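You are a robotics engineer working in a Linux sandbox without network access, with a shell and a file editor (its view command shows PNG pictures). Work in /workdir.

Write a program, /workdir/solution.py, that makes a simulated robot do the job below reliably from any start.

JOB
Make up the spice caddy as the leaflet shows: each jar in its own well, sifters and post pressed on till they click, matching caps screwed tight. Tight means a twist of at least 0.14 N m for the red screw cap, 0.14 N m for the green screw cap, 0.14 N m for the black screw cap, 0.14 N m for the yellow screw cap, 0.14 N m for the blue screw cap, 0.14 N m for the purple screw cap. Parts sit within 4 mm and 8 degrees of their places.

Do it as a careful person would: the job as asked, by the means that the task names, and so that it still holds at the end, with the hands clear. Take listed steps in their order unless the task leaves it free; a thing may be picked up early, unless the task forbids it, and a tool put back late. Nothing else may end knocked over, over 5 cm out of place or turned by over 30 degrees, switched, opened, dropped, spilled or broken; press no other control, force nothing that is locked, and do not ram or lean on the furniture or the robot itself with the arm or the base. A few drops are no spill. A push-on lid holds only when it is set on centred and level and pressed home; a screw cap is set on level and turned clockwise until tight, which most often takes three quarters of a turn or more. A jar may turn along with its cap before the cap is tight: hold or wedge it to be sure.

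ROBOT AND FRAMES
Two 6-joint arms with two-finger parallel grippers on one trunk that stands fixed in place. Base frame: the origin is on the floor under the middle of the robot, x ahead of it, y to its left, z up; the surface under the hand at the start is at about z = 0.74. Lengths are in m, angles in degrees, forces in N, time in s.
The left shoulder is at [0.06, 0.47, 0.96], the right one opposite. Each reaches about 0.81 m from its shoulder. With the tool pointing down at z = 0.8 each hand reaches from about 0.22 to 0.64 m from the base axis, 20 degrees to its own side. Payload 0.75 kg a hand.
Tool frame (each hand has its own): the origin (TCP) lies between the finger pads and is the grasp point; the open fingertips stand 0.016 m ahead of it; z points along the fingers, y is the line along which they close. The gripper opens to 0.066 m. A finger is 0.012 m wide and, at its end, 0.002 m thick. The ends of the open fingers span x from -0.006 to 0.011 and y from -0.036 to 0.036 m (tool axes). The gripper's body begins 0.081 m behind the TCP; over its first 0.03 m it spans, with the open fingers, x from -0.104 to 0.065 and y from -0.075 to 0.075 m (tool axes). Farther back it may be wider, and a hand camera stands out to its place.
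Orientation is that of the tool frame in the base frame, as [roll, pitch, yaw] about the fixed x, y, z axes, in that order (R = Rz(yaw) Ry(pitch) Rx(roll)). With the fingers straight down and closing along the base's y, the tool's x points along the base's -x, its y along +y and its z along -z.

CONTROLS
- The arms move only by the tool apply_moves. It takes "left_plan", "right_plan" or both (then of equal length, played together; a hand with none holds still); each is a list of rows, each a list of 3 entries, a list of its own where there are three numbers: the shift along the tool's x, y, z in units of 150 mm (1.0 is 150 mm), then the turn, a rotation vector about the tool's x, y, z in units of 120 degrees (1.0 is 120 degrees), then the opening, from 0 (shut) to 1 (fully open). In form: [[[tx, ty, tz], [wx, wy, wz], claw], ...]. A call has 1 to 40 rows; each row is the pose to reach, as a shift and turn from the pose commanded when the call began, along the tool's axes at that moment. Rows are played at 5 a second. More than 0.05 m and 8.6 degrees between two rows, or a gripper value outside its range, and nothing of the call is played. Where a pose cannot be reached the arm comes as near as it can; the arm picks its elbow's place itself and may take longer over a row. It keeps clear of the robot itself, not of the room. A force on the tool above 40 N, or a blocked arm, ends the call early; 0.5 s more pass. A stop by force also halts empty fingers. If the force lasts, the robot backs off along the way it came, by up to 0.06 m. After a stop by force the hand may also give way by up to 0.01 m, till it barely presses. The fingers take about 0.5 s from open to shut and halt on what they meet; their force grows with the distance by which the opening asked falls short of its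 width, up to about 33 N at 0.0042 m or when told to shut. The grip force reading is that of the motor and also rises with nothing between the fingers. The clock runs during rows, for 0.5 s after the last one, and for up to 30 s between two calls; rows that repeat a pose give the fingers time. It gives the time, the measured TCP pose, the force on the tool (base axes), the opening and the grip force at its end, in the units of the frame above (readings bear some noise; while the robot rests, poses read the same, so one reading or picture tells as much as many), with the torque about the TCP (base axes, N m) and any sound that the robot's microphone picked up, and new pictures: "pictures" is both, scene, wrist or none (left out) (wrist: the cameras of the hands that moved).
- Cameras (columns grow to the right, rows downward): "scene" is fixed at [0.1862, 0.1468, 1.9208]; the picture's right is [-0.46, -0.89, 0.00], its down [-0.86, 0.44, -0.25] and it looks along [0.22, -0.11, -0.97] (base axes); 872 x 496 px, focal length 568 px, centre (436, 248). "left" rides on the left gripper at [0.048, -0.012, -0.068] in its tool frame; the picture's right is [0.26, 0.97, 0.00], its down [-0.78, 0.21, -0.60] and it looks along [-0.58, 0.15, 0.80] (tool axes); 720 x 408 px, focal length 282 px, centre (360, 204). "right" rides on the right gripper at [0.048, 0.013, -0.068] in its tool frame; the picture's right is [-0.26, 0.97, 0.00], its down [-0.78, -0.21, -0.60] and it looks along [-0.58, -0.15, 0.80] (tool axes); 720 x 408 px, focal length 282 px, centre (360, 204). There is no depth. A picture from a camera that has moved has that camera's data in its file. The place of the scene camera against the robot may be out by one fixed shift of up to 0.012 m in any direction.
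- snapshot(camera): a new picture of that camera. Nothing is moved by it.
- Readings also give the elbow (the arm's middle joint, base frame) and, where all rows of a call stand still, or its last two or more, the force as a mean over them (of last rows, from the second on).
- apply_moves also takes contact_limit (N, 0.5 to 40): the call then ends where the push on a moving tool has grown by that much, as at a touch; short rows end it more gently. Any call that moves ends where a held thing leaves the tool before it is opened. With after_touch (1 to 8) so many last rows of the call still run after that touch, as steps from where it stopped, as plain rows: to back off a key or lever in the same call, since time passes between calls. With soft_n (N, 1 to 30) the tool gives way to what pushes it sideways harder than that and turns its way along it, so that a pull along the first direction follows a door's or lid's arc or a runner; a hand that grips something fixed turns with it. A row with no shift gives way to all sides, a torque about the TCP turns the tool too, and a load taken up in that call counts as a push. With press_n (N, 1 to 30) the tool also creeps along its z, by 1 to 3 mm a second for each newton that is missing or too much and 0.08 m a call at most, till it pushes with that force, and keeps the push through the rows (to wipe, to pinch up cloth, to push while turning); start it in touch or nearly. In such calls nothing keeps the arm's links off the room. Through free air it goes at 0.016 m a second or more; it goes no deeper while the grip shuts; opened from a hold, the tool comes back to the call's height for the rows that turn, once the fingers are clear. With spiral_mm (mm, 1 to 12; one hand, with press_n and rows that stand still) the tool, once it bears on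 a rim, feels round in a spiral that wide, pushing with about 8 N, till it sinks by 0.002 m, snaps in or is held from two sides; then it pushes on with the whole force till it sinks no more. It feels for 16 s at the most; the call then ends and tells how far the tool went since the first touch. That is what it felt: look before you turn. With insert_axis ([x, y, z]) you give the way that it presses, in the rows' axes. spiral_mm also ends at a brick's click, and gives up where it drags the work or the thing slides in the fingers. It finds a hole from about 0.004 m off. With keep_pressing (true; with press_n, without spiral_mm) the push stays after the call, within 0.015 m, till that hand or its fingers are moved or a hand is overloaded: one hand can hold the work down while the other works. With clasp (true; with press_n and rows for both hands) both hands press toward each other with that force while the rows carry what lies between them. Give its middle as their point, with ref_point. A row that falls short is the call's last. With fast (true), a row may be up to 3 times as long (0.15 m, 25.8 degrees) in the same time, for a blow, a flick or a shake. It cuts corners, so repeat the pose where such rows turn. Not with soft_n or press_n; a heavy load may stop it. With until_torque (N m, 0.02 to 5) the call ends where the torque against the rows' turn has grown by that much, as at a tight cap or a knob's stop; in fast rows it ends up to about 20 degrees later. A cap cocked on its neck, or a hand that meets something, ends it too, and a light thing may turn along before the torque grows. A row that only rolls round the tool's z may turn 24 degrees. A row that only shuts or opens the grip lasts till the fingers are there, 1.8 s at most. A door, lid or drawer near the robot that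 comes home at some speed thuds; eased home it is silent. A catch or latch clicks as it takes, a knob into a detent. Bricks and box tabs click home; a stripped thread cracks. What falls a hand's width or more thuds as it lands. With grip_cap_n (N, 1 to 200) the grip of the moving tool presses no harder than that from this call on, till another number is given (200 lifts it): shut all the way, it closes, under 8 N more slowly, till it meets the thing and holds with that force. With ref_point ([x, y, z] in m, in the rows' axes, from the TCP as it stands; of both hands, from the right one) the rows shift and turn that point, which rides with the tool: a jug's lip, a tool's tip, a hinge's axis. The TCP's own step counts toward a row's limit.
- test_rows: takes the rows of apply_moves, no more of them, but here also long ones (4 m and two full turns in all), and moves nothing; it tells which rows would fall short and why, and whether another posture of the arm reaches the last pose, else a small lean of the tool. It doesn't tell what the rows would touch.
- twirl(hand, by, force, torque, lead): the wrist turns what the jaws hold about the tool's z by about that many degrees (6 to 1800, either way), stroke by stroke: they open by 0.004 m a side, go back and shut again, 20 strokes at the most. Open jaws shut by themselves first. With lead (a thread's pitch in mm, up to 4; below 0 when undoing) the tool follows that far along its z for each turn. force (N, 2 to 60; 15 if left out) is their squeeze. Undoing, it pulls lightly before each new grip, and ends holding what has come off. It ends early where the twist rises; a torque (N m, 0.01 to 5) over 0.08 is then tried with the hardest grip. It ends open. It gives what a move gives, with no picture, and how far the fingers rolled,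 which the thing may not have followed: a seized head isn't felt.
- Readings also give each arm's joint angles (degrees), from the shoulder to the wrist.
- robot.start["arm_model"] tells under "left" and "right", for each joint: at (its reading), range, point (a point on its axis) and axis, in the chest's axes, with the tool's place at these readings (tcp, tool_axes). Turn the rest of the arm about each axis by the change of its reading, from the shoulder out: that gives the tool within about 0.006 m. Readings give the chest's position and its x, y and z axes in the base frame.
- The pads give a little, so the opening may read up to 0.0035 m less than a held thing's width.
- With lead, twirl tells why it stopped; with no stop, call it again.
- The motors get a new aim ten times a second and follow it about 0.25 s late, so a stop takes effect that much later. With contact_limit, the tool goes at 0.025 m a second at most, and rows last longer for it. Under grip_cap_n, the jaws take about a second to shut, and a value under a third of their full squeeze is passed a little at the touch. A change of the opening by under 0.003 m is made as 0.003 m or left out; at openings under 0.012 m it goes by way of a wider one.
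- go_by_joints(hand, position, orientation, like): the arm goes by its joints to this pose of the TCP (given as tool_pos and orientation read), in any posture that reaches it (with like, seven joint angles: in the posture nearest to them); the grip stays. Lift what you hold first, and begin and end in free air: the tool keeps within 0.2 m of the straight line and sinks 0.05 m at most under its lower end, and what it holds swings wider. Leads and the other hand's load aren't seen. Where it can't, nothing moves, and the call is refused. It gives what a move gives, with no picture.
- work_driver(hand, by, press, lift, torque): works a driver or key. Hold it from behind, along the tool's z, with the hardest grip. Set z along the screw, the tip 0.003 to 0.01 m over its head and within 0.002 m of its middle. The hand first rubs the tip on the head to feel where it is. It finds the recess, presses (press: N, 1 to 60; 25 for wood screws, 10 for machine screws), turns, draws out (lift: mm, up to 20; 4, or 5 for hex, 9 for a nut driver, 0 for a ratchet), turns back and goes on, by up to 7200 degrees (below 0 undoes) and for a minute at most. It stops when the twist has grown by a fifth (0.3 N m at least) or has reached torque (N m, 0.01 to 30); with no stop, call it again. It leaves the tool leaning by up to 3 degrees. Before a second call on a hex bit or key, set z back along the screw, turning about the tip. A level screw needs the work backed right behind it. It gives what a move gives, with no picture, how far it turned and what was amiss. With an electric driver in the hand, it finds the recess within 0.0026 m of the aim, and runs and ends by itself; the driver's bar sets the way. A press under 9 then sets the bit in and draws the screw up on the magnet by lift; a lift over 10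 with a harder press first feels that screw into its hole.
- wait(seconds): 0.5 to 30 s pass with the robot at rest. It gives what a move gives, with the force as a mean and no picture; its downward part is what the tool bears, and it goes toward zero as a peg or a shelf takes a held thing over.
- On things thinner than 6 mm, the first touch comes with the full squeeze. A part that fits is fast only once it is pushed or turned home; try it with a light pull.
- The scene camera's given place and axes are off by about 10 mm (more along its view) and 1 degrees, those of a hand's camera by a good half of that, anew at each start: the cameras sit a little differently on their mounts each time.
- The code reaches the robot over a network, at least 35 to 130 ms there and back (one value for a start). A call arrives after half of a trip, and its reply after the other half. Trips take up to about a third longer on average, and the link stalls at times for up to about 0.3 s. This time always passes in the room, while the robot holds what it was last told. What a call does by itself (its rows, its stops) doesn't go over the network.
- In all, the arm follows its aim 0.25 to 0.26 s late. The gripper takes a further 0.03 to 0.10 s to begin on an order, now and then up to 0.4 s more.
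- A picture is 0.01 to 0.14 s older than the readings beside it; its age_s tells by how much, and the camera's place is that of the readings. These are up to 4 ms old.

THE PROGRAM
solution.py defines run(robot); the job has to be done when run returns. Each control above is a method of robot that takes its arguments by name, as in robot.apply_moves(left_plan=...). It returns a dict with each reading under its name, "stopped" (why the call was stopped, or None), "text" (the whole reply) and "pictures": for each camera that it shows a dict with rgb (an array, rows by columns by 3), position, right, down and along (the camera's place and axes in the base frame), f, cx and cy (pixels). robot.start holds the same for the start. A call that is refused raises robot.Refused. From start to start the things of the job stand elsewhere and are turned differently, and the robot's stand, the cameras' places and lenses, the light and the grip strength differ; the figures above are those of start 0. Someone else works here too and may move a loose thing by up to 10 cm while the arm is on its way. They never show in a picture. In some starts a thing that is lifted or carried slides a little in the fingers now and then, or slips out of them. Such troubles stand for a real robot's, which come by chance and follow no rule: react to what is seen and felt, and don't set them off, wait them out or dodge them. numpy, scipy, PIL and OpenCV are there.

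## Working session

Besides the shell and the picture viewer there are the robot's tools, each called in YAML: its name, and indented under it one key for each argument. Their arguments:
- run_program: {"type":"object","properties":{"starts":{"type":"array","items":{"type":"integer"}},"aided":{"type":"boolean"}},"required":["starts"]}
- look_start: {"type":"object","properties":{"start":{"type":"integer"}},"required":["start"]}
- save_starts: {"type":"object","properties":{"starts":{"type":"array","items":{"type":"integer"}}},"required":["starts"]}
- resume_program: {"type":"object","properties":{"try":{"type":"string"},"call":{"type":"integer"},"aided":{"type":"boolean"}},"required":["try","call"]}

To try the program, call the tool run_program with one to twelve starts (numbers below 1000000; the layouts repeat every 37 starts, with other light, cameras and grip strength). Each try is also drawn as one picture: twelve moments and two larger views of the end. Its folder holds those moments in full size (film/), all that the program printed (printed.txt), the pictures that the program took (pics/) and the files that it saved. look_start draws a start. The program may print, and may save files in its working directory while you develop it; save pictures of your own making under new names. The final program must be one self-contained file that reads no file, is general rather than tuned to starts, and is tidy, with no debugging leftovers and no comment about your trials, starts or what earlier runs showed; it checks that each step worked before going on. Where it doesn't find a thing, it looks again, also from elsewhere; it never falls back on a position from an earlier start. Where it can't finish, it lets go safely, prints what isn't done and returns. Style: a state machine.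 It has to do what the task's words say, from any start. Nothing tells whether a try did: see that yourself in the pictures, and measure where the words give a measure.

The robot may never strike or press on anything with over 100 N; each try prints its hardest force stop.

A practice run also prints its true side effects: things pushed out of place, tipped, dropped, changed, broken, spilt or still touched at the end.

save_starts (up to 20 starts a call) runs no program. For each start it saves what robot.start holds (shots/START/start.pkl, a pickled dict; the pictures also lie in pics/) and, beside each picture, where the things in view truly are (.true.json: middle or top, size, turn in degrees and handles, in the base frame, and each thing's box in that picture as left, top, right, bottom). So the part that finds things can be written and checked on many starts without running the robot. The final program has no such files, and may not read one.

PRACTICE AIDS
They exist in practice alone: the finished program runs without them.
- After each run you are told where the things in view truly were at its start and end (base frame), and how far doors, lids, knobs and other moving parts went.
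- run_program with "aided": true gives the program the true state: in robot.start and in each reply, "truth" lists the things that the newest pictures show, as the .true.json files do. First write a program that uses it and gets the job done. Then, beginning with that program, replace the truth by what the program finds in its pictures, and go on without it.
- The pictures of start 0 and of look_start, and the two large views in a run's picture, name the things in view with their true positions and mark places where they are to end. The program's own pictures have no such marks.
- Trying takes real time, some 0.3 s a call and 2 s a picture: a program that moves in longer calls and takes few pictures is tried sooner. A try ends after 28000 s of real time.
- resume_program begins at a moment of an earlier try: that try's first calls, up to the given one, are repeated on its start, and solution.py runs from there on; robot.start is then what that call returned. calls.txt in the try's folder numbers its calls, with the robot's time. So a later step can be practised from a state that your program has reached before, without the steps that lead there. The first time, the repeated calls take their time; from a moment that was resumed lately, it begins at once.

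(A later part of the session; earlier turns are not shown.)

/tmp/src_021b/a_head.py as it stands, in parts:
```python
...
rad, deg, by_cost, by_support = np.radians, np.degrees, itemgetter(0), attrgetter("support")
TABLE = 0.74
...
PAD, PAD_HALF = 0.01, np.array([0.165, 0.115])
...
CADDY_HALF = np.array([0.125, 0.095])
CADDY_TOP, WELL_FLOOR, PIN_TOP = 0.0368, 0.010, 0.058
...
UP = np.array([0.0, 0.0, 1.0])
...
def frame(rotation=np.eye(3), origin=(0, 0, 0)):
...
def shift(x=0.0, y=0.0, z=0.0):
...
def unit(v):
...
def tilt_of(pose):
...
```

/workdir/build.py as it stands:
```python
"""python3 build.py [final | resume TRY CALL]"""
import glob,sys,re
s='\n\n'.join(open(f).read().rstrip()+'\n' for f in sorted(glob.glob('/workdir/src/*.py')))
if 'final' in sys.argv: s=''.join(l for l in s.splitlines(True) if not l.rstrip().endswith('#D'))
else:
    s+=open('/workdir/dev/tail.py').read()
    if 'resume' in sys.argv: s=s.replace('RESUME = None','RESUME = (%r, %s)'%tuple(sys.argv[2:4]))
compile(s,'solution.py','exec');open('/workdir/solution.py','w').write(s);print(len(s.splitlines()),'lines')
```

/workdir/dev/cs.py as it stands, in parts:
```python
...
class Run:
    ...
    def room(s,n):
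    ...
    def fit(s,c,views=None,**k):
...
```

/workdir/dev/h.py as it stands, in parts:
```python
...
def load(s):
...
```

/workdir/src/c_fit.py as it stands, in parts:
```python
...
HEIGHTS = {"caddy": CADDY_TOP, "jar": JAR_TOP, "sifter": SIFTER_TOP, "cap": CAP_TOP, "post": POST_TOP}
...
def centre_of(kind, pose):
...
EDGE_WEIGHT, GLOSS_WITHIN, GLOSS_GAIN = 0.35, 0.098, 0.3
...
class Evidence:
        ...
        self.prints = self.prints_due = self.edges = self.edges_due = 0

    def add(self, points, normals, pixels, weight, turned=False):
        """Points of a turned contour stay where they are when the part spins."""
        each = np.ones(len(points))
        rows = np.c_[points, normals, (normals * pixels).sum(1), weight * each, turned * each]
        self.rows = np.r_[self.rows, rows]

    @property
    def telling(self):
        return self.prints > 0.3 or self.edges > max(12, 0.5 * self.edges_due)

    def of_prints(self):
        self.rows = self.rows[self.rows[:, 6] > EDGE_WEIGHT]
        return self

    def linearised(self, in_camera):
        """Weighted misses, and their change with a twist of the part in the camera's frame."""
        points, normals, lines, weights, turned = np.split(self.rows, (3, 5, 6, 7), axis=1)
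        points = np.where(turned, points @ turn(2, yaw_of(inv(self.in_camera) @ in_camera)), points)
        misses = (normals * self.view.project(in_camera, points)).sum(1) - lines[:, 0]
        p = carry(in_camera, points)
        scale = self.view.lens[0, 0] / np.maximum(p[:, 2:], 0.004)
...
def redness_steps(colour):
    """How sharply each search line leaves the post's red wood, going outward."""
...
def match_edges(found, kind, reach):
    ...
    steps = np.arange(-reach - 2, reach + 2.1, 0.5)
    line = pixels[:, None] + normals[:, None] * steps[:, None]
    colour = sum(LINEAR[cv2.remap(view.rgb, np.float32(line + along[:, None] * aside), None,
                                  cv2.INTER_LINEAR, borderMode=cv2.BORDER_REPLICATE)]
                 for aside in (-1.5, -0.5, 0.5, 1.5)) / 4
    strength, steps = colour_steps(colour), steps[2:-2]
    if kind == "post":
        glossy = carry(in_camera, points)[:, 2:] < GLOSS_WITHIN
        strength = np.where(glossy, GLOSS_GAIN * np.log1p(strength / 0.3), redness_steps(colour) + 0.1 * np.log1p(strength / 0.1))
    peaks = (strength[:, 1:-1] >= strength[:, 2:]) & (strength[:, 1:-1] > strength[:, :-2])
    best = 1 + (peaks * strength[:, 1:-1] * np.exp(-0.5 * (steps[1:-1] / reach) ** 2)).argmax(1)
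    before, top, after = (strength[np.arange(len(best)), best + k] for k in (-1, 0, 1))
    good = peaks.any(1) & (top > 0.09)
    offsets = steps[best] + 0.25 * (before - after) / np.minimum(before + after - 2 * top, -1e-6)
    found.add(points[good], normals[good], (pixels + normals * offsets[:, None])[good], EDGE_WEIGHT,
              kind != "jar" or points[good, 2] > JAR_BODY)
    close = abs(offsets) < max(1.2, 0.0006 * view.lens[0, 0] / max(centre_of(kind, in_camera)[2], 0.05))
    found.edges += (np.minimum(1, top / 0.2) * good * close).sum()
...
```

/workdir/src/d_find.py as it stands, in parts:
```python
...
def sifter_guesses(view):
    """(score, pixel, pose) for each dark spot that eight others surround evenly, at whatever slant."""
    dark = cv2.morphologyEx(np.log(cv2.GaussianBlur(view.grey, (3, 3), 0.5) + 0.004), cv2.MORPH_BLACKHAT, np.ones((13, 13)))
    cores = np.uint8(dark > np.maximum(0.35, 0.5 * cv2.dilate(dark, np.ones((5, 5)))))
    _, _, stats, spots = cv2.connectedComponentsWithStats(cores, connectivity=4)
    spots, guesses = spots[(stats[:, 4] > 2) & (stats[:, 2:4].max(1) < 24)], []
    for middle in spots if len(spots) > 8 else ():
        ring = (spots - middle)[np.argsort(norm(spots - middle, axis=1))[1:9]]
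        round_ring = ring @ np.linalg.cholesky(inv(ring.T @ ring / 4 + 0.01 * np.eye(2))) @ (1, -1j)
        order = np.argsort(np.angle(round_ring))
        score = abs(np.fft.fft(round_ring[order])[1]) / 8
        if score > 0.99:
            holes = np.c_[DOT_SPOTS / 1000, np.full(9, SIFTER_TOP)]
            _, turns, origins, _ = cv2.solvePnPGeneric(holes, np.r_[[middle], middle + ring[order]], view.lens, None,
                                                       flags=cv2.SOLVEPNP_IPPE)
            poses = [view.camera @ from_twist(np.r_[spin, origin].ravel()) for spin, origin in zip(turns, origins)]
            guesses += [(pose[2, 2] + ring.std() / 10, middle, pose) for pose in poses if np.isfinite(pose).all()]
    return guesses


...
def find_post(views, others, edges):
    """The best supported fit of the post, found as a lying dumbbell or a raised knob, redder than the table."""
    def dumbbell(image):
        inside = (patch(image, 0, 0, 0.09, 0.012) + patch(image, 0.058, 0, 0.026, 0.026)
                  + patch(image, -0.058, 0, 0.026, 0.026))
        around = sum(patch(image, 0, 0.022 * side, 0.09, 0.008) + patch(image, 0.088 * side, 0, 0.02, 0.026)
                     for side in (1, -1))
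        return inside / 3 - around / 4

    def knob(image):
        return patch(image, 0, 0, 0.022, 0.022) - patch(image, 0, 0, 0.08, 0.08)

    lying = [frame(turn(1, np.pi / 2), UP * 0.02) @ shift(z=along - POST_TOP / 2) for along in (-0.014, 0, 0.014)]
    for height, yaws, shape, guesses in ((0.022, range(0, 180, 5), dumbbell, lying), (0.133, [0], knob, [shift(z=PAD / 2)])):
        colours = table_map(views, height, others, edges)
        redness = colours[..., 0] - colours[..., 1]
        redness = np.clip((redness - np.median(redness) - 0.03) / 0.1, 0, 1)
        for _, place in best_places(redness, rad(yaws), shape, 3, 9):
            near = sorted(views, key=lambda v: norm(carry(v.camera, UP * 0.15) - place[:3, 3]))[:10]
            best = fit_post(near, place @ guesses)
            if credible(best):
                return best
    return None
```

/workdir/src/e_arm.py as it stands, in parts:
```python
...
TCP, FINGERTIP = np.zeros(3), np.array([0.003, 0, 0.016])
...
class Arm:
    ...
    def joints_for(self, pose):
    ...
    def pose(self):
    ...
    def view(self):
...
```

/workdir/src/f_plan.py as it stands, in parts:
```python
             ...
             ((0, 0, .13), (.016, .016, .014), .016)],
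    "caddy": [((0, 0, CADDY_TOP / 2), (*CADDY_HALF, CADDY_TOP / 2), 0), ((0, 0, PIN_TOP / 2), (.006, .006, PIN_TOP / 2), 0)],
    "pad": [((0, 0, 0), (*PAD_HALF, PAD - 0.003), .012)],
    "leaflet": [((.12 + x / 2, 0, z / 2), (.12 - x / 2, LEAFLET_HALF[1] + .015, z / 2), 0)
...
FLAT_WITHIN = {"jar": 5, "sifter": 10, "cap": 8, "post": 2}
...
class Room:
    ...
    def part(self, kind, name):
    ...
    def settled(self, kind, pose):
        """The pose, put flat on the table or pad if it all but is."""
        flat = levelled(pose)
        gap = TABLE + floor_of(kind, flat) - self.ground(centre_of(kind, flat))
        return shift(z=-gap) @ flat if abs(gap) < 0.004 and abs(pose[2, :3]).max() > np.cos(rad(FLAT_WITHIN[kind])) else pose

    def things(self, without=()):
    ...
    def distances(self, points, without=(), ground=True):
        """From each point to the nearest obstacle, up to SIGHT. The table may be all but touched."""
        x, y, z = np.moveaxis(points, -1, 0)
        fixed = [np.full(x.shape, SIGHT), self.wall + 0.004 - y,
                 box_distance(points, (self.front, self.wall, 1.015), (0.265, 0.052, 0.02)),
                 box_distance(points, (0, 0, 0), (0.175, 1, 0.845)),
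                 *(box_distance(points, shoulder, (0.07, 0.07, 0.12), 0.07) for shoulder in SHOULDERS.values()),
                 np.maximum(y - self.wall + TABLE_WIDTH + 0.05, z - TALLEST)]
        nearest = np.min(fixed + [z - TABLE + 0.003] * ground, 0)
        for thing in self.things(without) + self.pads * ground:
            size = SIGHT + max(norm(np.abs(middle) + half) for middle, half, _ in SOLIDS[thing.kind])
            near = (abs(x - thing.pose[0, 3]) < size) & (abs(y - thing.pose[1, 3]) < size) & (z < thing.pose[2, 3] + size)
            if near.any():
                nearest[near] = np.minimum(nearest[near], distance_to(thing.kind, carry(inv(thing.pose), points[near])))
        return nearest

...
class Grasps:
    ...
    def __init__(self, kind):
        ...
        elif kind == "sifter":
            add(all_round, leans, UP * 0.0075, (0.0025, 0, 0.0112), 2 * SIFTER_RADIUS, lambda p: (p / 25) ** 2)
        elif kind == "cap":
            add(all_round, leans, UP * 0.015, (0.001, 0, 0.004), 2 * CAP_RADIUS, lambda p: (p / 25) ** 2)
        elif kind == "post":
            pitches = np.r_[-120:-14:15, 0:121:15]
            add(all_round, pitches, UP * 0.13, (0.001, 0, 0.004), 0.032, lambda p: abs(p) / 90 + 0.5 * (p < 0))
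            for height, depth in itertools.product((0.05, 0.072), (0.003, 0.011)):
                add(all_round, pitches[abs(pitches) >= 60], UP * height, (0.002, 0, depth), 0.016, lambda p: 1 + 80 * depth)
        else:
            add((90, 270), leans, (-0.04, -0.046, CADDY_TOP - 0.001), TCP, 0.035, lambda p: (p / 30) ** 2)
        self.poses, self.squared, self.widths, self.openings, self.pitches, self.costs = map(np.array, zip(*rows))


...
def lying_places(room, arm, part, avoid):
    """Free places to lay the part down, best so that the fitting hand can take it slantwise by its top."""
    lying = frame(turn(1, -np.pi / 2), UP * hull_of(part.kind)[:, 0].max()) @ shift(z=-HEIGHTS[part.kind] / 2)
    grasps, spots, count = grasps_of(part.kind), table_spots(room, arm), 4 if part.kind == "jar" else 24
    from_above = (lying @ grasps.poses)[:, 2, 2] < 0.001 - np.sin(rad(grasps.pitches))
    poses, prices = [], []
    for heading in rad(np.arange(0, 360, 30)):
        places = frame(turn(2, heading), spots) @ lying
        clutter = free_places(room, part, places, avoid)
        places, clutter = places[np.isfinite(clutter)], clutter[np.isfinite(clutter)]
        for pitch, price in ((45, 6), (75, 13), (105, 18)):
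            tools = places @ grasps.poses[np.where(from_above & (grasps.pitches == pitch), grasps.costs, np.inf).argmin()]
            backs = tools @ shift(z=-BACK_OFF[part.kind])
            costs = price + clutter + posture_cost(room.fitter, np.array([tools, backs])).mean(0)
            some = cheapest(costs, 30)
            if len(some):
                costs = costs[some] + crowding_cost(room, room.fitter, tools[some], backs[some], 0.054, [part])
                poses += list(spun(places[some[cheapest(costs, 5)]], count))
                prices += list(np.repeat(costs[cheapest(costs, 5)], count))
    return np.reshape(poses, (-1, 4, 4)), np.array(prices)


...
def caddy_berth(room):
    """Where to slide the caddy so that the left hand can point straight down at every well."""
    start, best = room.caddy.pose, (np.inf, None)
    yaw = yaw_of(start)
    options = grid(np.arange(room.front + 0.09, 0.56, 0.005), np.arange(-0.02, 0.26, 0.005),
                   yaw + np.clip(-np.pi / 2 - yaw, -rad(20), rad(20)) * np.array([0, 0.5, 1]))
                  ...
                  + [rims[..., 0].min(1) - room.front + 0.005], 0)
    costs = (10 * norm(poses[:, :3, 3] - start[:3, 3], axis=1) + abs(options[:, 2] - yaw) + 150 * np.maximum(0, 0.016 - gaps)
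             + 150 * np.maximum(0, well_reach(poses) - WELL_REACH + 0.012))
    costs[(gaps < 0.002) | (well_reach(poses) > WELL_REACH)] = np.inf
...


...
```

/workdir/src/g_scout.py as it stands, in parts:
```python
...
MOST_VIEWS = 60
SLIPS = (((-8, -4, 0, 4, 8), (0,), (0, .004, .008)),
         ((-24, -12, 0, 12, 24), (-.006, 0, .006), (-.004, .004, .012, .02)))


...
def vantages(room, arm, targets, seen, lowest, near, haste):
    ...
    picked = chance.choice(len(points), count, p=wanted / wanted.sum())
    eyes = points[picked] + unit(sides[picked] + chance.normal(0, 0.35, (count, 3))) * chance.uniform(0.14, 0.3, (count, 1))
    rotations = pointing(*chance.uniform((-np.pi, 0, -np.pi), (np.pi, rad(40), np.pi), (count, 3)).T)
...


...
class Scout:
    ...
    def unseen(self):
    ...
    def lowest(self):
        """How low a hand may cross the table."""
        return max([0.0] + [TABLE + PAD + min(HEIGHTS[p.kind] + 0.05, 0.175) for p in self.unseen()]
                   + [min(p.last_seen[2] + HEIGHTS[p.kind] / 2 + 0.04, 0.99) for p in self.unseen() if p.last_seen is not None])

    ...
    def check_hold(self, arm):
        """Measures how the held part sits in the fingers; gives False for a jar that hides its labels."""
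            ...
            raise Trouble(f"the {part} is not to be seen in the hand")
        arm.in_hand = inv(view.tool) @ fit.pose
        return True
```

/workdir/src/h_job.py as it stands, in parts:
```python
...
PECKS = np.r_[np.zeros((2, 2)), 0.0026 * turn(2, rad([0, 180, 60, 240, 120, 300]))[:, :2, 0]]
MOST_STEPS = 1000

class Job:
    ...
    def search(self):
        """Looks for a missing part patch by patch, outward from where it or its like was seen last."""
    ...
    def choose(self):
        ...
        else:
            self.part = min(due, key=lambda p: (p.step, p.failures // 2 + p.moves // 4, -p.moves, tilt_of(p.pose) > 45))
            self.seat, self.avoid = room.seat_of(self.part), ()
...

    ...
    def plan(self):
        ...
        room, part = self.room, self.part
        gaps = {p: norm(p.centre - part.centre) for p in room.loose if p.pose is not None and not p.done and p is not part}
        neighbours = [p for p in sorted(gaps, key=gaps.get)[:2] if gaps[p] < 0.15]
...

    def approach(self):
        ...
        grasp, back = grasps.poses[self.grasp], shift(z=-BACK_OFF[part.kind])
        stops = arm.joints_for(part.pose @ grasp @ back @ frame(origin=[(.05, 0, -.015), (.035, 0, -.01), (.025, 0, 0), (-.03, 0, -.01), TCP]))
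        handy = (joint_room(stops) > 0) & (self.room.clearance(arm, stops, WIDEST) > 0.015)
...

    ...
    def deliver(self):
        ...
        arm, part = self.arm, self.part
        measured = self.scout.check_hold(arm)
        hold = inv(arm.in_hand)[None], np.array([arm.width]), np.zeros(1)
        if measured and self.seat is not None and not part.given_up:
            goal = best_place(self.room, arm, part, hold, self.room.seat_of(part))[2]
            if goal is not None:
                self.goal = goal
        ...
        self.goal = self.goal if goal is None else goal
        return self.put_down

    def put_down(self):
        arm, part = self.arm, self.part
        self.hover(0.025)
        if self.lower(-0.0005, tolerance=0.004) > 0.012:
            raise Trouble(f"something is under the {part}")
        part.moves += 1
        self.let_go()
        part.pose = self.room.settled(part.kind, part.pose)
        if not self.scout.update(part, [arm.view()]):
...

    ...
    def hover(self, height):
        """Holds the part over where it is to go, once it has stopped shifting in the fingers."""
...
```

```bash
cd /workdir && grep -l "hold mustard jar p0.6/1.0 o0.17" runs/02*/log.txt; python3 - <<'E'
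from dev.ed import *
sub('g','''SLIPS = (((-8, -4, 0, 4, 8), (0,), (0, .004, .008)),
''','''SLIPS = (((-8, -4, 0, 4, 8), (0,), (0, .004, .008)),
         ((0,), (0,), (.012, .015, .018, .021, .024)),
''')
sub('g','''        arm.in_hand = inv(view.tool) @ fit.pose
        return True''','''        arm.in_hand = inv(view.tool) @ fit.pose
        return part.kind != "jar" or fit.prints > 0''')
# long lines
sub('c','''        strength = np.where(glossy, GLOSS_GAIN * np.log1p(strength / 0.3), redness_steps(colour) + 0.1 * np.log1p(strength / 0.1))''','''        strength = np.where(glossy, GLOSS_GAIN * np.log1p(strength / 0.3),
                            redness_steps(colour) + 0.1 * np.log1p(strength / 0.1))''')
sub('d','''    dark = cv2.morphologyEx(np.log(cv2.GaussianBlur(view.grey, (3, 3), 0.5) + 0.004), cv2.MORPH_BLACKHAT, np.ones((13, 13)))''','''    shade = np.log(cv2.GaussianBlur(view.grey, (3, 3), 0.5) + 0.004)
    dark = cv2.morphologyEx(shade, cv2.MORPH_BLACKHAT, np.ones((13, 13)))''')
sub('d','''    for height, yaws, shape, guesses in ((0.022, range(0, 180, 5), dumbbell, lying), (0.133, [0], knob, [shift(z=PAD / 2)])):''','''    stances = (0.022, range(0, 180, 5), dumbbell, lying), (0.133, [0], knob, [shift(z=PAD / 2)])
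    for height, yaws, shape, guesses in stances:''')
sub('f','''(*CADDY_HALF, CADDY_TOP / 2), 0), ((0, 0, PIN''','''(*CADDY_HALF, CADDY_TOP / 2), 0),
              ((0, 0, PIN''')
sub('f','''        return shift(z=-gap) @ flat if abs(gap) < 0.004 and abs(pose[2, :3]).max() > np.cos(rad(FLAT_WITHIN[kind])) else pose''','''        level = abs(pose[2, :3]).max() > np.cos(rad(FLAT_WITHIN[kind]))
        return shift(z=-gap) @ flat if level and abs(gap) < 0.004 else pose''')
sub('f','''            near = (abs(x - thing.pose[0, 3]) < size) & (abs(y - thing.pose[1, 3]) < size) & (z < thing.pose[2, 3] + size)''','''            origin = thing.pose[:3, 3]
            near = (abs(x - origin[0]) < size) & (abs(y - origin[1]) < size) & (z < origin[2] + size)''')
sub('f','''                add(all_round, pitches[abs(pitches) >= 60], UP * height, (0.002, 0, depth), 0.016, lambda p: 1 + 80 * depth)''','''                add(all_round, pitches[abs(pitches) >= 60], UP * height, (0.002, 0, depth), 0.016,
                    lambda p: 1 + 80 * depth)''')
sub('f','''            tools = places @ grasps.poses[np.where(from_above & (grasps.pitches == pitch), grasps.costs, np.inf).argmin()]''','''            grasp = np.where(from_above & (grasps.pitches == pitch), grasps.costs, np.inf).argmin()
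            tools = places @ grasps.poses[grasp]''')
sub('f',''' + abs(options[:, 2] - yaw) + 150 * np.maximum(0, 0.016 - gaps)
             + 150 *''',''' + abs(options[:, 2] - yaw)
             + 150 * np.maximum(0, 0.016 - gaps) + 150 *''')
sub('g','''    eyes = points[picked] + unit(sides[picked] + chance.normal(0, 0.35, (count, 3))) * chance.uniform(0.14, 0.3, (count, 1))''','''    ways = unit(sides[picked] + chance.normal(0, 0.35, (count, 3)))
    eyes = points[picked] + ways * chance.uniform(0.14, 0.3, (count, 1))''')
sub('g','''        return max([0.0] + [TABLE + PAD + min(HEIGHTS[p.kind] + 0.05, 0.175) for p in self.unseen()]
                   + [min(p.last_seen[2] + HEIGHTS[p.kind] / 2 + 0.04, 0.99) for p in self.unseen() if p.last_seen is not None])''','''        lost = [p for p in self.unseen() if p.last_seen is not None]
        return max([0.0] + [TABLE + PAD + min(HEIGHTS[p.kind] + 0.05, 0.175) for p in self.unseen()]
                   + [min(p.last_seen[2] + HEIGHTS[p.kind] / 2 + 0.04, 0.99) for p in lost])''')
sub('h','''            self.part = min(due, key=lambda p: (p.step, p.failures // 2 + p.moves // 4, -p.moves, tilt_of(p.pose) > 45))''','''            self.part = min(due, key=attrgetter("rank"))''')
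sub('f','''    @property
    def given_up(self):''','''    @property
    def rank(self):
        """Within a step, troublesome parts come last; one that is under way, or stands upright, comes first."""
        return self.step, self.failures // 2 + self.moves // 4, -self.moves, tilt_of(self.pose) > 45

    @property
    def given_up(self):''')
sub('h','''        gaps = {p: norm(p.centre - part.centre) for p in room.loose if p.pose is not None and not p.done and p is not part}''','''        gaps = {p: norm(p.centre - part.centre) for p in room.things([part]) if p in room.loose and not p.done}''')
sub('h','''        stops = arm.joints_for(part.pose @ grasp @ back @ frame(origin=[(.05, 0, -.015), (.035, 0, -.01), (.025, 0, 0), (-.03, 0, -.01), TCP]))''','''        stops = arm.joints_for(part.pose @ grasp @ back @ frame(origin=[*SIDE_GLANCES, TCP]))''')
sub('h','''MOST_STEPS = 1000''','''SIDE_GLANCES = ((0.05, 0, -0.015), (0.035, 0, -0.01), (0.025, 0, 0), (-0.03, 0, -0.01))
MOST_STEPS = 1000''')
E
python3 build.py && python3 dev/lint.py; for a in 021_start124:7 021_start127:1 022_start136:17 022_start132:34; do d=${a%%:*}; python3 - <<E
import pickle
c=pickle.load(open('runs/$d/dump.pkl','rb'))['cases']
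i=int('${a##*:}')
print([(k,c[k]['kind'],len(c[k]['priors']),c[k]['reach']) for k in range(i-1,i+3)])
E
done; python3 dev/r20.py 021_start124:7 021_start127:1 022_start136:17 022_start132:34
```

```text
runs/022_start133/log.txt
2460 lines
unused []
long lines 12
[(6, 'jar', 1, 9), (7, 'jar', 1, 2), (8, 'jar', 1, 6), (9, 'jar', 45, 6)]
[(0, 'jar', 1, 9), (1, 'jar', 1, 2), (2, 'jar', 1, 6), (3, 'jar', 45, 6)]
[(16, 'jar', 1, 9), (17, 'jar', 1, 2), (18, 'jar', 1, 6), (19, 'jar', 135, 6)]
[(33, 'jar', 1, 9), (34, 'jar', 1, 2), (35, 'jar', 1, 6), (36, 'jar', 135, 6)]
 hold paprika jar p1.0/1.0 o0.86/40 w1 slid [-1.1  2.1  0.1  4.4  0.1 23.3] 0.0429
    (array([ 0.00307448, -0.00130879, -0.00141019]), {'name': 'square paprika jar', 'centre': [0.383, 0.224, 0.794], 'size': [0.044, 0.044, 0.104], 'yaw': -83.0, 'tilt': 2, 'foot_top_z': [0.741, 0.846]}) 2.0 2.0s
 hold paprika jar p0.9/1.0 o0.84/38 w1 slid [ 0.1  1.7 -0.5  2.9  0.3 23.5] 0.0429
    (array([ 0.00411241,  0.00484356, -0.00275329]), {'name': 'square paprika jar', 'centre': [0.317, 0.216, 0.794], 'size': [0.044, 0.044, 0.104], 'yaw': -48.0, 'tilt': 1, 'foot_top_z': [0.741, 0.846]}) 1.7 1.9s
 hold onion jar p1.0/1.0 o0.78/40 w1 slid [-0.8  3.5 -0.5  3.6  0.4 22.2] 0.043
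    (array([ 0.00574534,  0.00100635, -0.00113326]), {'name': 'square onion jar', 'centre': [0.401, 0.359, 0.806], 'size': [0.044, 0.044, 0.104], 'yaw': 157.0, 'tilt': 1, 'foot_top_z': [0.754, 0.858]}) 2.0 1.8s
 hold mustard jar p1.0/1.0 o0.49/40 w1 slid [-5.3  0.8  0.6  2.7 -0.3 23. ] 0.0433
    (array([-0.00585262,  0.00630922, -0.0031656 ]), {'name': 'square mustard jar', 'centre': [0.501, 0.503, 0.803], 'size': [0.044, 0.044, 0.104], 'yaw': -92.0, 'tilt': 2, 'foot_top_z': [0.75, 0.855]}) 7.2 1.9s
```

```bash
cd /workdir && python3 - <<'E'
from dev.ed import *
sub('h','''        measured = self.scout.check_hold(arm)
''','''        measured = self.scout.check_hold(arm)
        slid_back = norm(centre_of(part.kind, arm.pose @ arm.in_hand) - centre_of(part.kind, self.goal)) < 0.012
        if slid_back:
            return self.set_down
''')
sub('h','''        return self.put_down

    def put_down(self):
        arm, part = self.arm, self.part
        self.hover(0.025)
''','''        self.hover(0.025)
        return self.set_down

    def set_down(self):
        arm, part = self.arm, self.part
''')
E
python3 - <<'E'
# how high above the origin are held parts at the first check? (must normally exceed 12 mm)
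import glob,re,numpy as np
r={}
for f in sorted(glob.glob('/workdir/runs/02[012]_*/log.txt')):
    L=open(f).read().split('\n');last={}
    for i,l in enumerate(L):
        m=re.search(r'(update|hold) (.*?) p[\d.]+/.*?\[(.*?)\]',l)
        if not m: continue
        c=np.array(m.group(3).split(),float)
        if m.group(1)=='update': last[m.group(2)]=c
        elif 'STATE deliver' in L[i-1] and 'grip' in L[i-2] and m.group(2) in last:
            d=np.linalg.norm(c-last[m.group(2)])*1e3; r.setdefault(m.group(2).split()[-1],[]).append(d)
            if d<15: print(f[14:26],l[:150],round(d,1))
for k,v in r.items(): print(k,len(v),np.percentile(v,[0,2,10,50,100]).round(1))
E
```

```text
021_start124 217 462  hold paprika jar p0.0/0.0 o0.70/15 w1 [0.3889 0.2214 0.7962] t9.8 err[ 6 -3  2] tt2 #9 slid [-0.  -8.2 -0.7  5.2 -1.1 20.8] 0.0429 5.0
021_start127 159 346  hold paprika jar p0.0/0.0 o0.74/14 w1 [0.3211 0.2197 0.7945] t5.5 err[4 4 1] tt1 #3 slid [ 0.2 -5.4  0.1  4.5 -0.5 20.9] 0.0429 5.6
022_start136 178 361  hold onion jar p0.0/0.0 o0.70/15 w1 [0.4084 0.3579 0.8089] t9.4 err[ 7 -1  3] tt1 #19 slid [ 0.  -7.5 -0.2  4.9 -0.6 19.4] 0.043 7.1
jar 223 [ 5.  16.9 19.1 23.2 27.3]
sifter 247 [16.  17.9 19.5 23.1 29.1]
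cap 256 [15.1 17.6 19.3 22.2 28.5]
post 58 [17.7 18.3 20.4 24.5 29.1]
```

```bash
cd /workdir && grep -n put_down src/*.py; python3 build.py && python3 dev/lint.py && cp -r src /workdir/src_bak_023
```

```text
2463 lines
unused []
long lines 12
```

run_program:
  starts: [192,200,201,202,203,204,205,206,207,208]
  aided: true

```text
start 192: the program ran to its end; ended at 2076 s after 1505 calls; force stops 0; side effects: none; picture: runs/023_start192/film.png
truly, at the start (base frame, m): spice caddy middle [0.555, 0.042, 0.769], turned -90.0 degrees; square paprika jar middle [0.53, 0.214, 0.792], turned 171.0 degrees; square thyme jar middle [0.519, 0.281, 0.802], turned -1.0 degrees; square pepper jar middle [0.708, 0.437, 0.792], turned -132.0 degrees; square mustard jar middle [0.555, 0.431, 0.802], turned -84.0 degrees; square salt jar middle [0.381, 0.409, 0.802], turned 24.0 degrees; square onion jar middle [0.427, 0.197, 0.762], turned -85.0 degrees; sifter middle [0.641, -0.353, 0.756], turned -67.0 degrees; red screw cap middle [0.634, -0.141, 0.753], turned 131.0 degrees; sifter middle [0.592, -0.49, 0.746], turned -85.0 degrees; green screw cap middle [0.498, -0.442, 0.753], turned 80.0 degrees; sifter middle [0.446, -0.207, 0.756], turned 0.0 degrees; black screw cap middle [0.716, -0.314, 0.753], turned -143.0 degrees; sifter middle [0.346, -0.124, 0.746], turned 127.0 degrees; yellow screw cap middle [0.546, -0.369, 0.763], turned -90.0 degrees; sifter middle [0.357, -0.009, 0.746], turned -65.0 degrees
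truly, at the end (base frame, m): spice caddy middle [0.402, 0.129, 0.769], turned -90.0 degrees; square paprika jar middle [0.356, 0.209, 0.802], turned 87.0 degrees; square thyme jar middle [0.356, 0.129, 0.802], turned 87.0 degrees; square pepper jar middle [0.357, 0.049, 0.802], turned -93.0 degrees; square mustard jar middle [0.448, 0.209, 0.802], turned 177.0 degrees; square salt jar middle [0.448, 0.129, 0.802], turned -93.0 degrees; square onion jar middle [0.449, 0.049, 0.802], turned 87.0 degrees; red screw cap middle [0.356, 0.209, 0.847], turned 87.0 degrees; green screw cap middle [0.356, 0.129, 0.847], turned -93.0 degrees; black screw cap middle [0.357, 0.049, 0.847], turned 88.0 degrees; yellow screw cap middle [0.448, 0.209, 0.847], turned 148.0 degrees; blue screw cap middle [0.448, 0.129, 0.847], turned -2.0 degrees; purple screw cap middle [0.449, 0.049, 0.847], turned -48.0 degrees; carrying post middle [0.402, 0.129, 0.847], turned -60.0 degrees; slate board middle [0.499, 0.384, 0.745], turned -91.0 degrees; tea light middle [0.45, -0.617, 0.748], turned -90.0 degrees

start 200: the program ran to its end; ended at 2139 s after 1549 calls; force stops 0; side effects: none; picture: runs/023_start200/film.png
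truly, at the start (base frame, m): spice caddy middle [0.556, 0.045, 0.769], turned -90.0 degrees; square paprika jar middle [0.659, 0.217, 0.792], turned -171.0 degrees; square thyme jar middle [0.586, 0.339, 0.802], turned -77.0 degrees; square pepper jar middle [0.356, 0.203, 0.792], turned 128.0 degrees; square mustard jar middle [0.553, 0.454, 0.802], turned -85.0 degrees; square salt jar middle [0.345, 0.356, 0.802], turned 53.0 degrees; square onion jar middle [0.456, 0.593, 0.762], turned 65.0 degrees; sifter middle [0.358, -0.288, 0.756], turned -12.0 degrees; red screw cap middle [0.665, -0.285, 0.763], turned -35.0 degrees; sifter middle [0.571, -0.169, 0.753], turned -178.0 degrees; green screw cap middle [0.455, -0.253, 0.763], turned 23.0 degrees; sifter middle [0.366, -0.074, 0.746], turned -135.0 degrees; black screw cap middle [0.412, -0.363, 0.763], turned 9.0 degrees; sifter middle [0.396, -0.145, 0.746], turned -122.0 degrees; yellow screw cap middle [0.546, -0.369, 0.763], turned -90.0 degrees; sifter middle [0.393, -0.456, 0.746], turned -161.0 degrees
truly, at the end (base frame, m): spice caddy middle [0.404, 0.124, 0.769], turned -89.0 degrees; square paprika jar middle [0.356, 0.203, 0.802], turned 88.0 degrees; square thyme jar middle [0.358, 0.123, 0.802], turned 178.0 degrees; square pepper jar middle [0.359, 0.043, 0.802], turned 88.0 degrees; square mustard jar middle [0.448, 0.205, 0.802], turned 179.0 degrees; square salt jar middle [0.45, 0.125, 0.802], turned 88.0 degrees; square onion jar middle [0.451, 0.045, 0.802], turned 180.0 degrees; red screw cap middle [0.356, 0.203, 0.847], turned -166.0 degrees; green screw cap middle [0.358, 0.123, 0.847], turned -109.0 degrees; black screw cap middle [0.359, 0.043, 0.847], turned 178.0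 degrees; yellow screw cap middle [0.448, 0.205, 0.847], turned 163.0 degrees; blue screw cap middle [0.45, 0.125, 0.847], turned -141.0 degrees; purple screw cap middle [0.451, 0.045, 0.847], turned -76.0 degrees; carrying post middle [0.404, 0.124, 0.847], turned 20.0 degrees; slate board middle [0.497, 0.408, 0.745], turned -92.0 degrees; tea light middle [0.45, -0.617, 0.748], turned -90.0 degrees

start 201: the program ran to its end; ended at 1273 s after 890 calls; force stops 0; side effects: sc salt cap is still touched; picture: runs/023_start201/film.png
truly, at the start (base frame, m): spice caddy middle [0.48, 0.007, 0.769], turned -104.0 degrees; square paprika jar middle [0.32, 0.213, 0.792], turned -48.0 degrees; square thyme jar middle [0.633, 0.381, 0.762], turned 112.0 degrees; square pepper jar middle [0.497, 0.301, 0.802], turned -81.0 degrees; square mustard jar middle [0.443, 0.448, 0.802], turned -78.0 degrees; square salt jar middle [0.337, 0.383, 0.802], turned -159.0 degrees; square onion jar middle [0.235, 0.486, 0.802], turned 154.0 degrees; sifter middle [0.669, -0.265, 0.746], turned 40.0 degrees; red screw cap middle [0.451, -0.201, 0.763], turned -8.0 degrees; sifter middle [0.281, -0.095, 0.746], turned 165.0 degrees; green screw cap middle [0.302, -0.229, 0.763], turned -175.0 degrees; sifter middle [0.367, -0.45, 0.746], turned -2.0 degrees; black screw cap middle [0.509, -0.396, 0.763], turned -4.0 degrees; sifter middle [0.324, 0.104, 0.746], turned -1.0 degrees; yellow screw cap middle [0.449, -0.365, 0.763], turned -90.0 degrees; sifter middle [0.296, -0.338, 0.756], turned 45.0 degrees
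truly, at the end (base frame, m): spice caddy middle [0.386, 0.103, 0.769], turned -104.0 degrees; square paprika jar middle [0.361, 0.192, 0.802], turned -13.0 degrees; square thyme jar middle [0.341, 0.114, 0.802], turned 77.0 degrees; square pepper jar middle [0.322, 0.036, 0.802], turned -104.0 degrees; square mustard jar middle [0.45, 0.169, 0.802], turned 167.0 degrees; square salt jar middle [0.431, 0.093, 0.802], turned 76.0 degrees; square onion jar middle [0.41, 0.016, 0.802], turned 166.0 degrees; sifter middle [0.322, 0.036, 0.851], turned 62.0 degrees; red screw cap middle [0.452, -0.201, 0.763], turned -8.0 degrees; sifter middle [0.341, 0.114, 0.851], turned -178.0 degrees; green screw cap middle [0.303, -0.229, 0.763], turned -175.0 degrees; sifter middle [0.45, 0.169, 0.851], turned -29.0 degrees; black screw cap middle [0.509, -0.396, 0.763], turned -4.0 degrees; yellow screw cap middle [0.449, -0.365, 0.763], turned -90.0 degrees; sifter middle [0.431, 0.093, 0.851], turned -45.0 degrees; blue screw cap middle [0.4, 0.022, 0.884], turned -12.0 degrees
                                                                            ~~~~^^^^^^
KeyError: ''

start 202: the program ran to its end; ended at 2201 s after 1621 calls; force stops 0; side effects: none; picture: runs/023_start202/film.png
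truly, at the start (base frame, m): spice caddy middle [0.58, 0.037, 0.769], turned -78.0 degrees; square paprika jar middle [0.641, 0.294, 0.802], turned -169.0 degrees; square thyme jar middle [0.57, 0.23, 0.792], turned -8.0 degrees; square pepper jar middle [0.359, 0.166, 0.792], turned -36.0 degrees; square mustard jar middle [0.54, 0.437, 0.802], turned -81.0 degrees; square salt jar middle [0.623, 0.479, 0.802], turned 13.0 degrees; square onion jar middle [0.393, 0.492, 0.802], turned -88.0 degrees; sifter middle [0.356, -0.193, 0.756], turned 76.0 degrees; red screw cap middle [0.701, -0.301, 0.753], turned 63.0 degrees; sifter middle [0.367, -0.06, 0.746], turned -86.0 degrees; green screw cap middle [0.688, -0.43, 0.753], turned 156.0 degrees; sifter middle [0.606, -0.482, 0.746], turned -170.0 degrees; black screw cap middle [0.466, -0.359, 0.763], turned 102.0 degrees; sifter middle [0.537, -0.235, 0.756], turned 12.0 degrees; yellow screw cap middle [0.546, -0.369, 0.763], turned -90.0 degrees; sifter middle [0.362, -0.31, 0.756], turned -5.0 degrees
truly, at the end (base frame, m): spice caddy middle [0.405, 0.131, 0.769], turned -90.0 degrees; square paprika jar middle [0.359, 0.211, 0.802], turned 87.0 degrees; square thyme jar middle [0.359, 0.131, 0.802], turned -93.0 degrees; square pepper jar middle [0.359, 0.051, 0.802], turned -93.0 degrees; square mustard jar middle [0.451, 0.211, 0.802], turned 177.0 degrees; square salt jar middle [0.451, 0.131, 0.802], turned -2.0 degrees; square onion jar middle [0.451, 0.051, 0.802], turned 177.0 degrees; red screw cap middle [0.359, 0.211, 0.847], turned -126.0 degrees; green screw cap middle [0.359, 0.131, 0.847], turned 26.0 degrees; black screw cap middle [0.359, 0.051, 0.847], turned -79.0 degrees; yellow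 screw cap middle [0.451, 0.211, 0.847], turned 178.0 degrees; blue screw cap middle [0.451, 0.131, 0.847], turned -123.0 degrees; purple screw cap middle [0.451, 0.051, 0.847], turned 85.0 degrees; carrying post middle [0.405, 0.131, 0.847], turned 3.0 degrees; slate board middle [0.487, 0.387, 0.745], turned -88.0 degrees; tea light middle [0.45, -0.617, 0.748], turned -90.0 degrees

start 203: the program ran to its end; ended at 2046 s after 1427 calls; force stops 0; side effects: none; picture: runs/023_start203/film.png
truly, at the start (base frame, m): spice caddy middle [0.528, 0.113, 0.769], turned -91.0 degrees; square paprika jar middle [0.306, 0.194, 0.792], turned -138.0 degrees; square thyme jar middle [0.335, 0.412, 0.802], turned -163.0 degrees; square pepper jar middle [0.296, 0.647, 0.762], turned 35.0 degrees; square mustard jar middle [0.493, 0.502, 0.802], turned -82.0 degrees; square salt jar middle [0.329, 0.279, 0.792], turned 159.0 degrees; square onion jar middle [0.63, 0.523, 0.792], turned 14.0 degrees; sifter middle [0.45, -0.061, 0.746], turned 43.0 degrees; red screw cap middle [0.364, -0.244, 0.763], turned -8.0 degrees; sifter middle [0.52, -0.42, 0.746], turned -132.0 degrees; green screw cap middle [0.508, -0.191, 0.763], turned 25.0 degrees; sifter middle [0.579, -0.339, 0.756], turned -11.0 degrees; black screw cap middle [0.546, -0.1, 0.753], turned 18.0 degrees; sifter middle [0.317, -0.062, 0.746], turned -73.0 degrees; yellow screw cap middle [0.496, -0.319, 0.763], turned -90.0 degrees; sifter middle [0.619, -0.072, 0.746], turned 111.0 degrees
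truly, at the end (base frame, m): spice caddy middle [0.451, 0.185, 0.769], turned -92.0 degrees; square paprika jar middle [0.407, 0.266, 0.802], turned 175.0 degrees; square thyme jar middle [0.405, 0.186, 0.802], turned 175.0 degrees; square pepper jar middle [0.402, 0.106, 0.802], turned -95.0 degrees; square mustard jar middle [0.499, 0.263, 0.802], turned 175.0 degrees; square salt jar middle [0.497, 0.183, 0.802], turned -95.0 degrees; square onion jar middle [0.494, 0.103, 0.802], turned -95.0 degrees; red screw cap middle [0.407, 0.266, 0.847], turned -110.0 degrees; green screw cap middle [0.405, 0.186, 0.847], turned -93.0 degrees; black screw cap middle [0.402, 0.106, 0.847], turned 159.0 degrees; yellow screw cap middle [0.499, 0.263, 0.847], turned -170.0 degrees; blue screw cap middle [0.497, 0.183, 0.847], turned -20.0 degrees; purple screw cap middle [0.494, 0.103, 0.847], turned 87.0 degrees; carrying post middle [0.451, 0.185, 0.847], turned -143.0 degrees; slate board middle [0.438, 0.454, 0.745], turned -89.0 degrees; tea light middle [0.4, -0.567, 0.748], turned -90.0 degrees

start 204: the program ran to its end; ended at 2021 s after 1462 calls; force stops 0; side effects: none; picture: runs/023_start204/film.png
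truly, at the start (base frame, m): spice caddy middle [0.519, 0.119, 0.769], turned -87.0 degrees; square paprika jar middle [0.449, 0.371, 0.802], turned 84.0 degrees; square thyme jar middle [0.605, 0.351, 0.802], turned -11.0 degrees; square pepper jar middle [0.31, 0.28, 0.792], turned -4.0 degrees; square mustard jar middle [0.501, 0.502, 0.802], turned -80.0 degrees; square salt jar middle [0.313, 0.538, 0.802], turned -41.0 degrees; square onion jar middle [0.497, 0.597, 0.792], turned -65.0 degrees; sifter middle [0.355, 0.138, 0.746], turned -41.0 degrees; red screw cap middle [0.592, -0.175, 0.763], turned 13.0 degrees; sifter middle [0.329, -0.198, 0.756], turned 172.0 degrees; green screw cap middle [0.396, -0.4, 0.753], turned -131.0 degrees; sifter middle [0.466, -0.127, 0.756], turned 129.0 degrees; black screw cap middle [0.627, -0.404, 0.753], turned 2.0 degrees; sifter middle [0.323, -0.411, 0.746], turned 173.0 degrees; yellow screw cap middle [0.5, -0.307, 0.763], turned -88.0 degrees; sifter middle [0.346, 0.017, 0.746], turned 78.0 degrees
truly, at the end (base frame, m): spice caddy middle [0.452, 0.187, 0.769], turned -88.0 degrees; square paprika jar middle [0.403, 0.265, 0.802], turned 0.0 degrees; square thyme jar middle [0.406, 0.185, 0.802], turned 180.0 degrees; square pepper jar middle [0.41, 0.105, 0.802], turned -90.0 degrees; square mustard jar middle [0.495, 0.268, 0.802], turned -90.0 degrees; square salt jar middle [0.498, 0.189, 0.802], turned -90.0 degrees; square onion jar middle [0.502, 0.109, 0.802], turned -90.0 degrees; red screw cap middle [0.403, 0.265, 0.847], turned -101.0 degrees; green screw cap middle [0.406, 0.185, 0.847], turned 149.0 degrees; black screw cap middle [0.41, 0.105, 0.847], turned -87.0 degrees; yellow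 screw cap middle [0.495, 0.268, 0.847], turned -150.0 degrees; blue screw cap middle [0.498, 0.188, 0.847], turned 74.0 degrees; purple screw cap middle [0.502, 0.109, 0.847], turned -2.0 degrees; carrying post middle [0.452, 0.187, 0.847], turned -18.0 degrees; tea light middle [0.4, -0.567, 0.748], turned -90.0 degrees; slate board middle [0.449, 0.45, 0.745], turned -87.0 degrees

start 205: the program ran to its end; ended at 2191 s after 1555 calls; force stops 0; side effects: none; picture: runs/023_start205/film.png
truly, at the start (base frame, m): spice caddy middle [0.521, 0.097, 0.769], turned -93.0 degrees; square paprika jar middle [0.318, 0.621, 0.762], turned -68.0 degrees; square thyme jar middle [0.575, 0.275, 0.792], turned -35.0 degrees; square pepper jar middle [0.42, 0.576, 0.795], turned -30.0 degrees; square mustard jar middle [0.51, 0.475, 0.802], turned -83.0 degrees; square salt jar middle [0.501, 0.386, 0.802], turned -119.0 degrees; square onion jar middle [0.361, 0.159, 0.792], turned 11.0 degrees; sifter middle [0.354, -0.23, 0.756], turned 159.0 degrees; red screw cap middle [0.659, -0.359, 0.753], turned -87.0 degrees; sifter middle [0.356, 0.029, 0.746], turned 10.0 degrees; green screw cap middle [0.553, -0.189, 0.763], turned -3.0 degrees; sifter middle [0.319, -0.354, 0.756], turned 28.0 degrees; black screw cap middle [0.385, -0.389, 0.753], turned -81.0 degrees; sifter middle [0.702, -0.151, 0.746], turned -76.0 degrees; yellow screw cap middle [0.496, -0.319, 0.763], turned -90.0 degrees; sifter middle [0.486, -0.082, 0.746], turned -88.0 degrees
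truly, at the end (base frame, m): spice caddy middle [0.412, 0.133, 0.769], turned -93.0 degrees; square paprika jar middle [0.37, 0.215, 0.802], turned -96.0 degrees; square thyme jar middle [0.366, 0.135, 0.802], turned -96.0 degrees; square pepper jar middle [0.362, 0.055, 0.802], turned 174.0 degrees; square mustard jar middle [0.462, 0.21, 0.802], turned 174.0 degrees; square salt jar middle [0.458, 0.13, 0.802], turned 84.0 degrees; square onion jar middle [0.454, 0.051, 0.802], turned 84.0 degrees; red screw cap middle [0.37, 0.215, 0.847], turned 159.0 degrees; green screw cap middle [0.366, 0.135, 0.847], turned -135.0 degrees; black screw cap middle [0.362, 0.055, 0.847], turned 84.0 degrees; yellow screw cap middle [0.462, 0.21, 0.847], turned 158.0 degrees; blue screw cap middle [0.458, 0.13, 0.847], turned -80.0 degrees; purple screw cap middle [0.454, 0.051, 0.847], turned 69.0 degrees; carrying post middle [0.412, 0.133, 0.847], turned 11.0 degrees; slate board middle [0.455, 0.427, 0.745], turned -90.0 degrees; tea light middle [0.4, -0.567, 0.748], turned -90.0 degrees

start 206: the program ran to its end; ended at 1986 s after 1450 calls; force stops 0; side effects: none; picture: runs/023_start206/film.png
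truly, at the start (base frame, m): spice caddy middle [0.505, 0.092, 0.769], turned -90.0 degrees; square paprika jar middle [0.313, 0.185, 0.792], turned 91.0 degrees; square thyme jar middle [0.524, 0.302, 0.792], turned -141.0 degrees; square pepper jar middle [0.701, 0.463, 0.762], turned -75.0 degrees; square mustard jar middle [0.504, 0.502, 0.802], turned -90.0 degrees; square salt jar middle [0.519, 0.375, 0.802], turned -117.0 degrees; square onion jar middle [0.38, 0.264, 0.792], turned 43.0 degrees; sifter middle [0.601, -0.247, 0.756], turned 165.0 degrees; red screw cap middle [0.678, -0.281, 0.753], turned 13.0 degrees; sifter middle [0.328, -0.434, 0.746], turned -137.0 degrees; green screw cap middle [0.339, -0.019, 0.753], turned 119.0 degrees; sifter middle [0.521, -0.085, 0.746], turned 123.0 degrees; black screw cap middle [0.621, -0.408, 0.753], turned -32.0 degrees; sifter middle [0.468, -0.427, 0.746], turned -151.0 degrees; yellow screw cap middle [0.496, -0.319, 0.763], turned -90.0 degrees; sifter middle [0.298, -0.092, 0.746], turned 15.0 degrees
truly, at the end (base frame, m): spice caddy middle [0.444, 0.167, 0.769], turned -92.0 degrees; square paprika jar middle [0.401, 0.249, 0.802], turned -4.0 degrees; square thyme jar middle [0.398, 0.169, 0.802], turned 85.0 degrees; square pepper jar middle [0.395, 0.089, 0.802], turned -95.0 degrees; square mustard jar middle [0.493, 0.245, 0.802], turned 175.0 degrees; square salt jar middle [0.49, 0.165, 0.802], turned 175.0 degrees; square onion jar middle [0.487, 0.085, 0.802], turned 85.0 degrees; red screw cap middle [0.401, 0.249, 0.847], turned -78.0 degrees; green screw cap middle [0.398, 0.169, 0.847], turned -35.0 degrees; black screw cap middle [0.395, 0.089, 0.847], turned -169.0 degrees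; yellow screw cap middle [0.493, 0.245, 0.847], turned 160.0 degrees; blue screw cap middle [0.49, 0.165, 0.847], turned 160.0 degrees; purple screw cap middle [0.487, 0.085, 0.847], turned 71.0 degrees; carrying post middle [0.444, 0.167, 0.847], turned -102.0 degrees; tea light middle [0.4, -0.567, 0.748], turned -90.0 degrees; slate board middle [0.444, 0.461, 0.745], turned -97.0 degrees

start 207: the program ran to its end; ended at 2239 s after 1521 calls; force stops 0; side effects: none; picture: runs/023_start207/film.png
truly, at the start (base frame, m): spice caddy middle [0.505, 0.042, 0.769], turned -90.0 degrees; square paprika jar middle [0.534, 0.221, 0.792], turned -177.0 degrees; square thyme jar middle [0.626, 0.214, 0.792], turned -71.0 degrees; square pepper jar middle [0.415, 0.467, 0.802], turned -117.0 degrees; square mustard jar middle [0.506, 0.459, 0.802], turned -78.0 degrees; square salt jar middle [0.309, 0.593, 0.762], turned -84.0 degrees; square onion jar middle [0.34, 0.174, 0.792], turned -13.0 degrees; sifter middle [0.616, -0.127, 0.746], turned -126.0 degrees; red screw cap middle [0.527, -0.301, 0.763], turned 33.0 degrees; sifter middle [0.326, -0.059, 0.746], turned 75.0 degrees; green screw cap middle [0.663, -0.385, 0.753], turned 13.0 degrees; sifter middle [0.489, -0.131, 0.746], turned -152.0 degrees; black screw cap middle [0.408, -0.424, 0.759], turned -69.0 degrees; sifter middle [0.376, -0.298, 0.756], turned -111.0 degrees; yellow screw cap middle [0.496, -0.369, 0.763], turned -90.0 degrees; sifter middle [0.507, -0.46, 0.746], turned -109.0 degrees
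truly, at the end (base frame, m): spice caddy middle [0.394, 0.133, 0.769], turned -89.0 degrees; square paprika jar middle [0.347, 0.212, 0.802], turned 178.0 degrees; square thyme jar middle [0.348, 0.132, 0.802], turned -92.0 degrees; square pepper jar middle [0.349, 0.052, 0.802], turned 88.0 degrees; square mustard jar middle [0.439, 0.214, 0.802], turned -92.0 degrees; square salt jar middle [0.44, 0.134, 0.802], turned -2.0 degrees; square onion jar middle [0.441, 0.054, 0.802], turned -92.0 degrees; red screw cap middle [0.347, 0.212, 0.847], turned -110.0 degrees; green screw cap middle [0.348, 0.132, 0.847], turned -139.0 degrees; black screw cap middle [0.349, 0.052, 0.847], turned -107.0 degrees; yellow screw cap middle [0.439, 0.214, 0.847], turned -169.0 degrees; blue screw cap middle [0.44, 0.134, 0.847], turned -167.0 degrees; purple screw cap middle [0.441, 0.054, 0.847], turned -80.0 degrees; carrying post middle [0.394, 0.133, 0.847], turned -46.0 degrees; slate board middle [0.456, 0.406, 0.745], turned -85.0 degrees; bamboo board middle [0.455, -0.292, 0.745], turned -90.0 degrees

start 208: the program ran to its end; ended at 2194 s after 1581 calls; force stops 0; side effects: none; picture: runs/023_start208/film.png
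truly, at the start (base frame, m): spice caddy middle [0.528, 0.04, 0.769], turned -91.0 degrees; square paprika jar middle [0.334, 0.088, 0.792], turned -167.0 degrees; square thyme jar middle [0.339, 0.219, 0.762], turned 20.0 degrees; square pepper jar middle [0.478, 0.542, 0.792], turned -79.0 degrees; square mustard jar middle [0.528, 0.443, 0.802], turned -89.0 degrees; square salt jar middle [0.397, 0.226, 0.792], turned 60.0 degrees; square onion jar middle [0.596, 0.315, 0.802], turned -58.0 degrees; sifter middle [0.338, -0.247, 0.756], turned -102.0 degrees; red screw cap middle [0.369, -0.059, 0.753], turned 13.0 degrees; sifter middle [0.504, -0.492, 0.746], turned 150.0 degrees; green screw cap middle [0.421, -0.206, 0.763], turned 123.0 degrees; sifter middle [0.489, -0.135, 0.746], turned 69.0 degrees; black screw cap middle [0.402, -0.426, 0.759], turned 43.0 degrees; sifter middle [0.376, 0.014, 0.746], turned 76.0 degrees; yellow screw cap middle [0.496, -0.369, 0.763], turned -90.0 degrees; sifter middle [0.295, -0.128, 0.746], turned 83.0 degrees
truly, at the end (base frame, m): spice caddy middle [0.418, 0.14, 0.769], turned -92.0 degrees; square paprika jar middle [0.374, 0.222, 0.802], turned 175.0 degrees; square thyme jar middle [0.372, 0.142, 0.802], turned 175.0 degrees; square pepper jar middle [0.369, 0.062, 0.802], turned 175.0 degrees; square mustard jar middle [0.466, 0.219, 0.802], turned 175.0 degrees; square salt jar middle [0.463, 0.139, 0.802], turned 175.0 degrees; square onion jar middle [0.461, 0.059, 0.802], turned -93.0 degrees; red screw cap middle [0.374, 0.222, 0.847], turned 175.0 degrees; green screw cap middle [0.372, 0.142, 0.847], turned -4.0 degrees; black screw cap middle [0.369, 0.062, 0.847], turned -21.0 degrees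; yellow screw cap middle [0.466, 0.219, 0.847], turned 176.0 degrees; blue screw cap middle [0.463, 0.139, 0.847], turned 117.0 degrees; purple screw cap middle [0.461, 0.059, 0.847], turned -104.0 degrees; carrying post middle [0.418, 0.14, 0.847], turned -30.0 degrees; slate board middle [0.468, 0.4, 0.745], turned -96.0 degrees; tea light middle [0.4, -0.617, 0.748], turned -90.0 degrees
```

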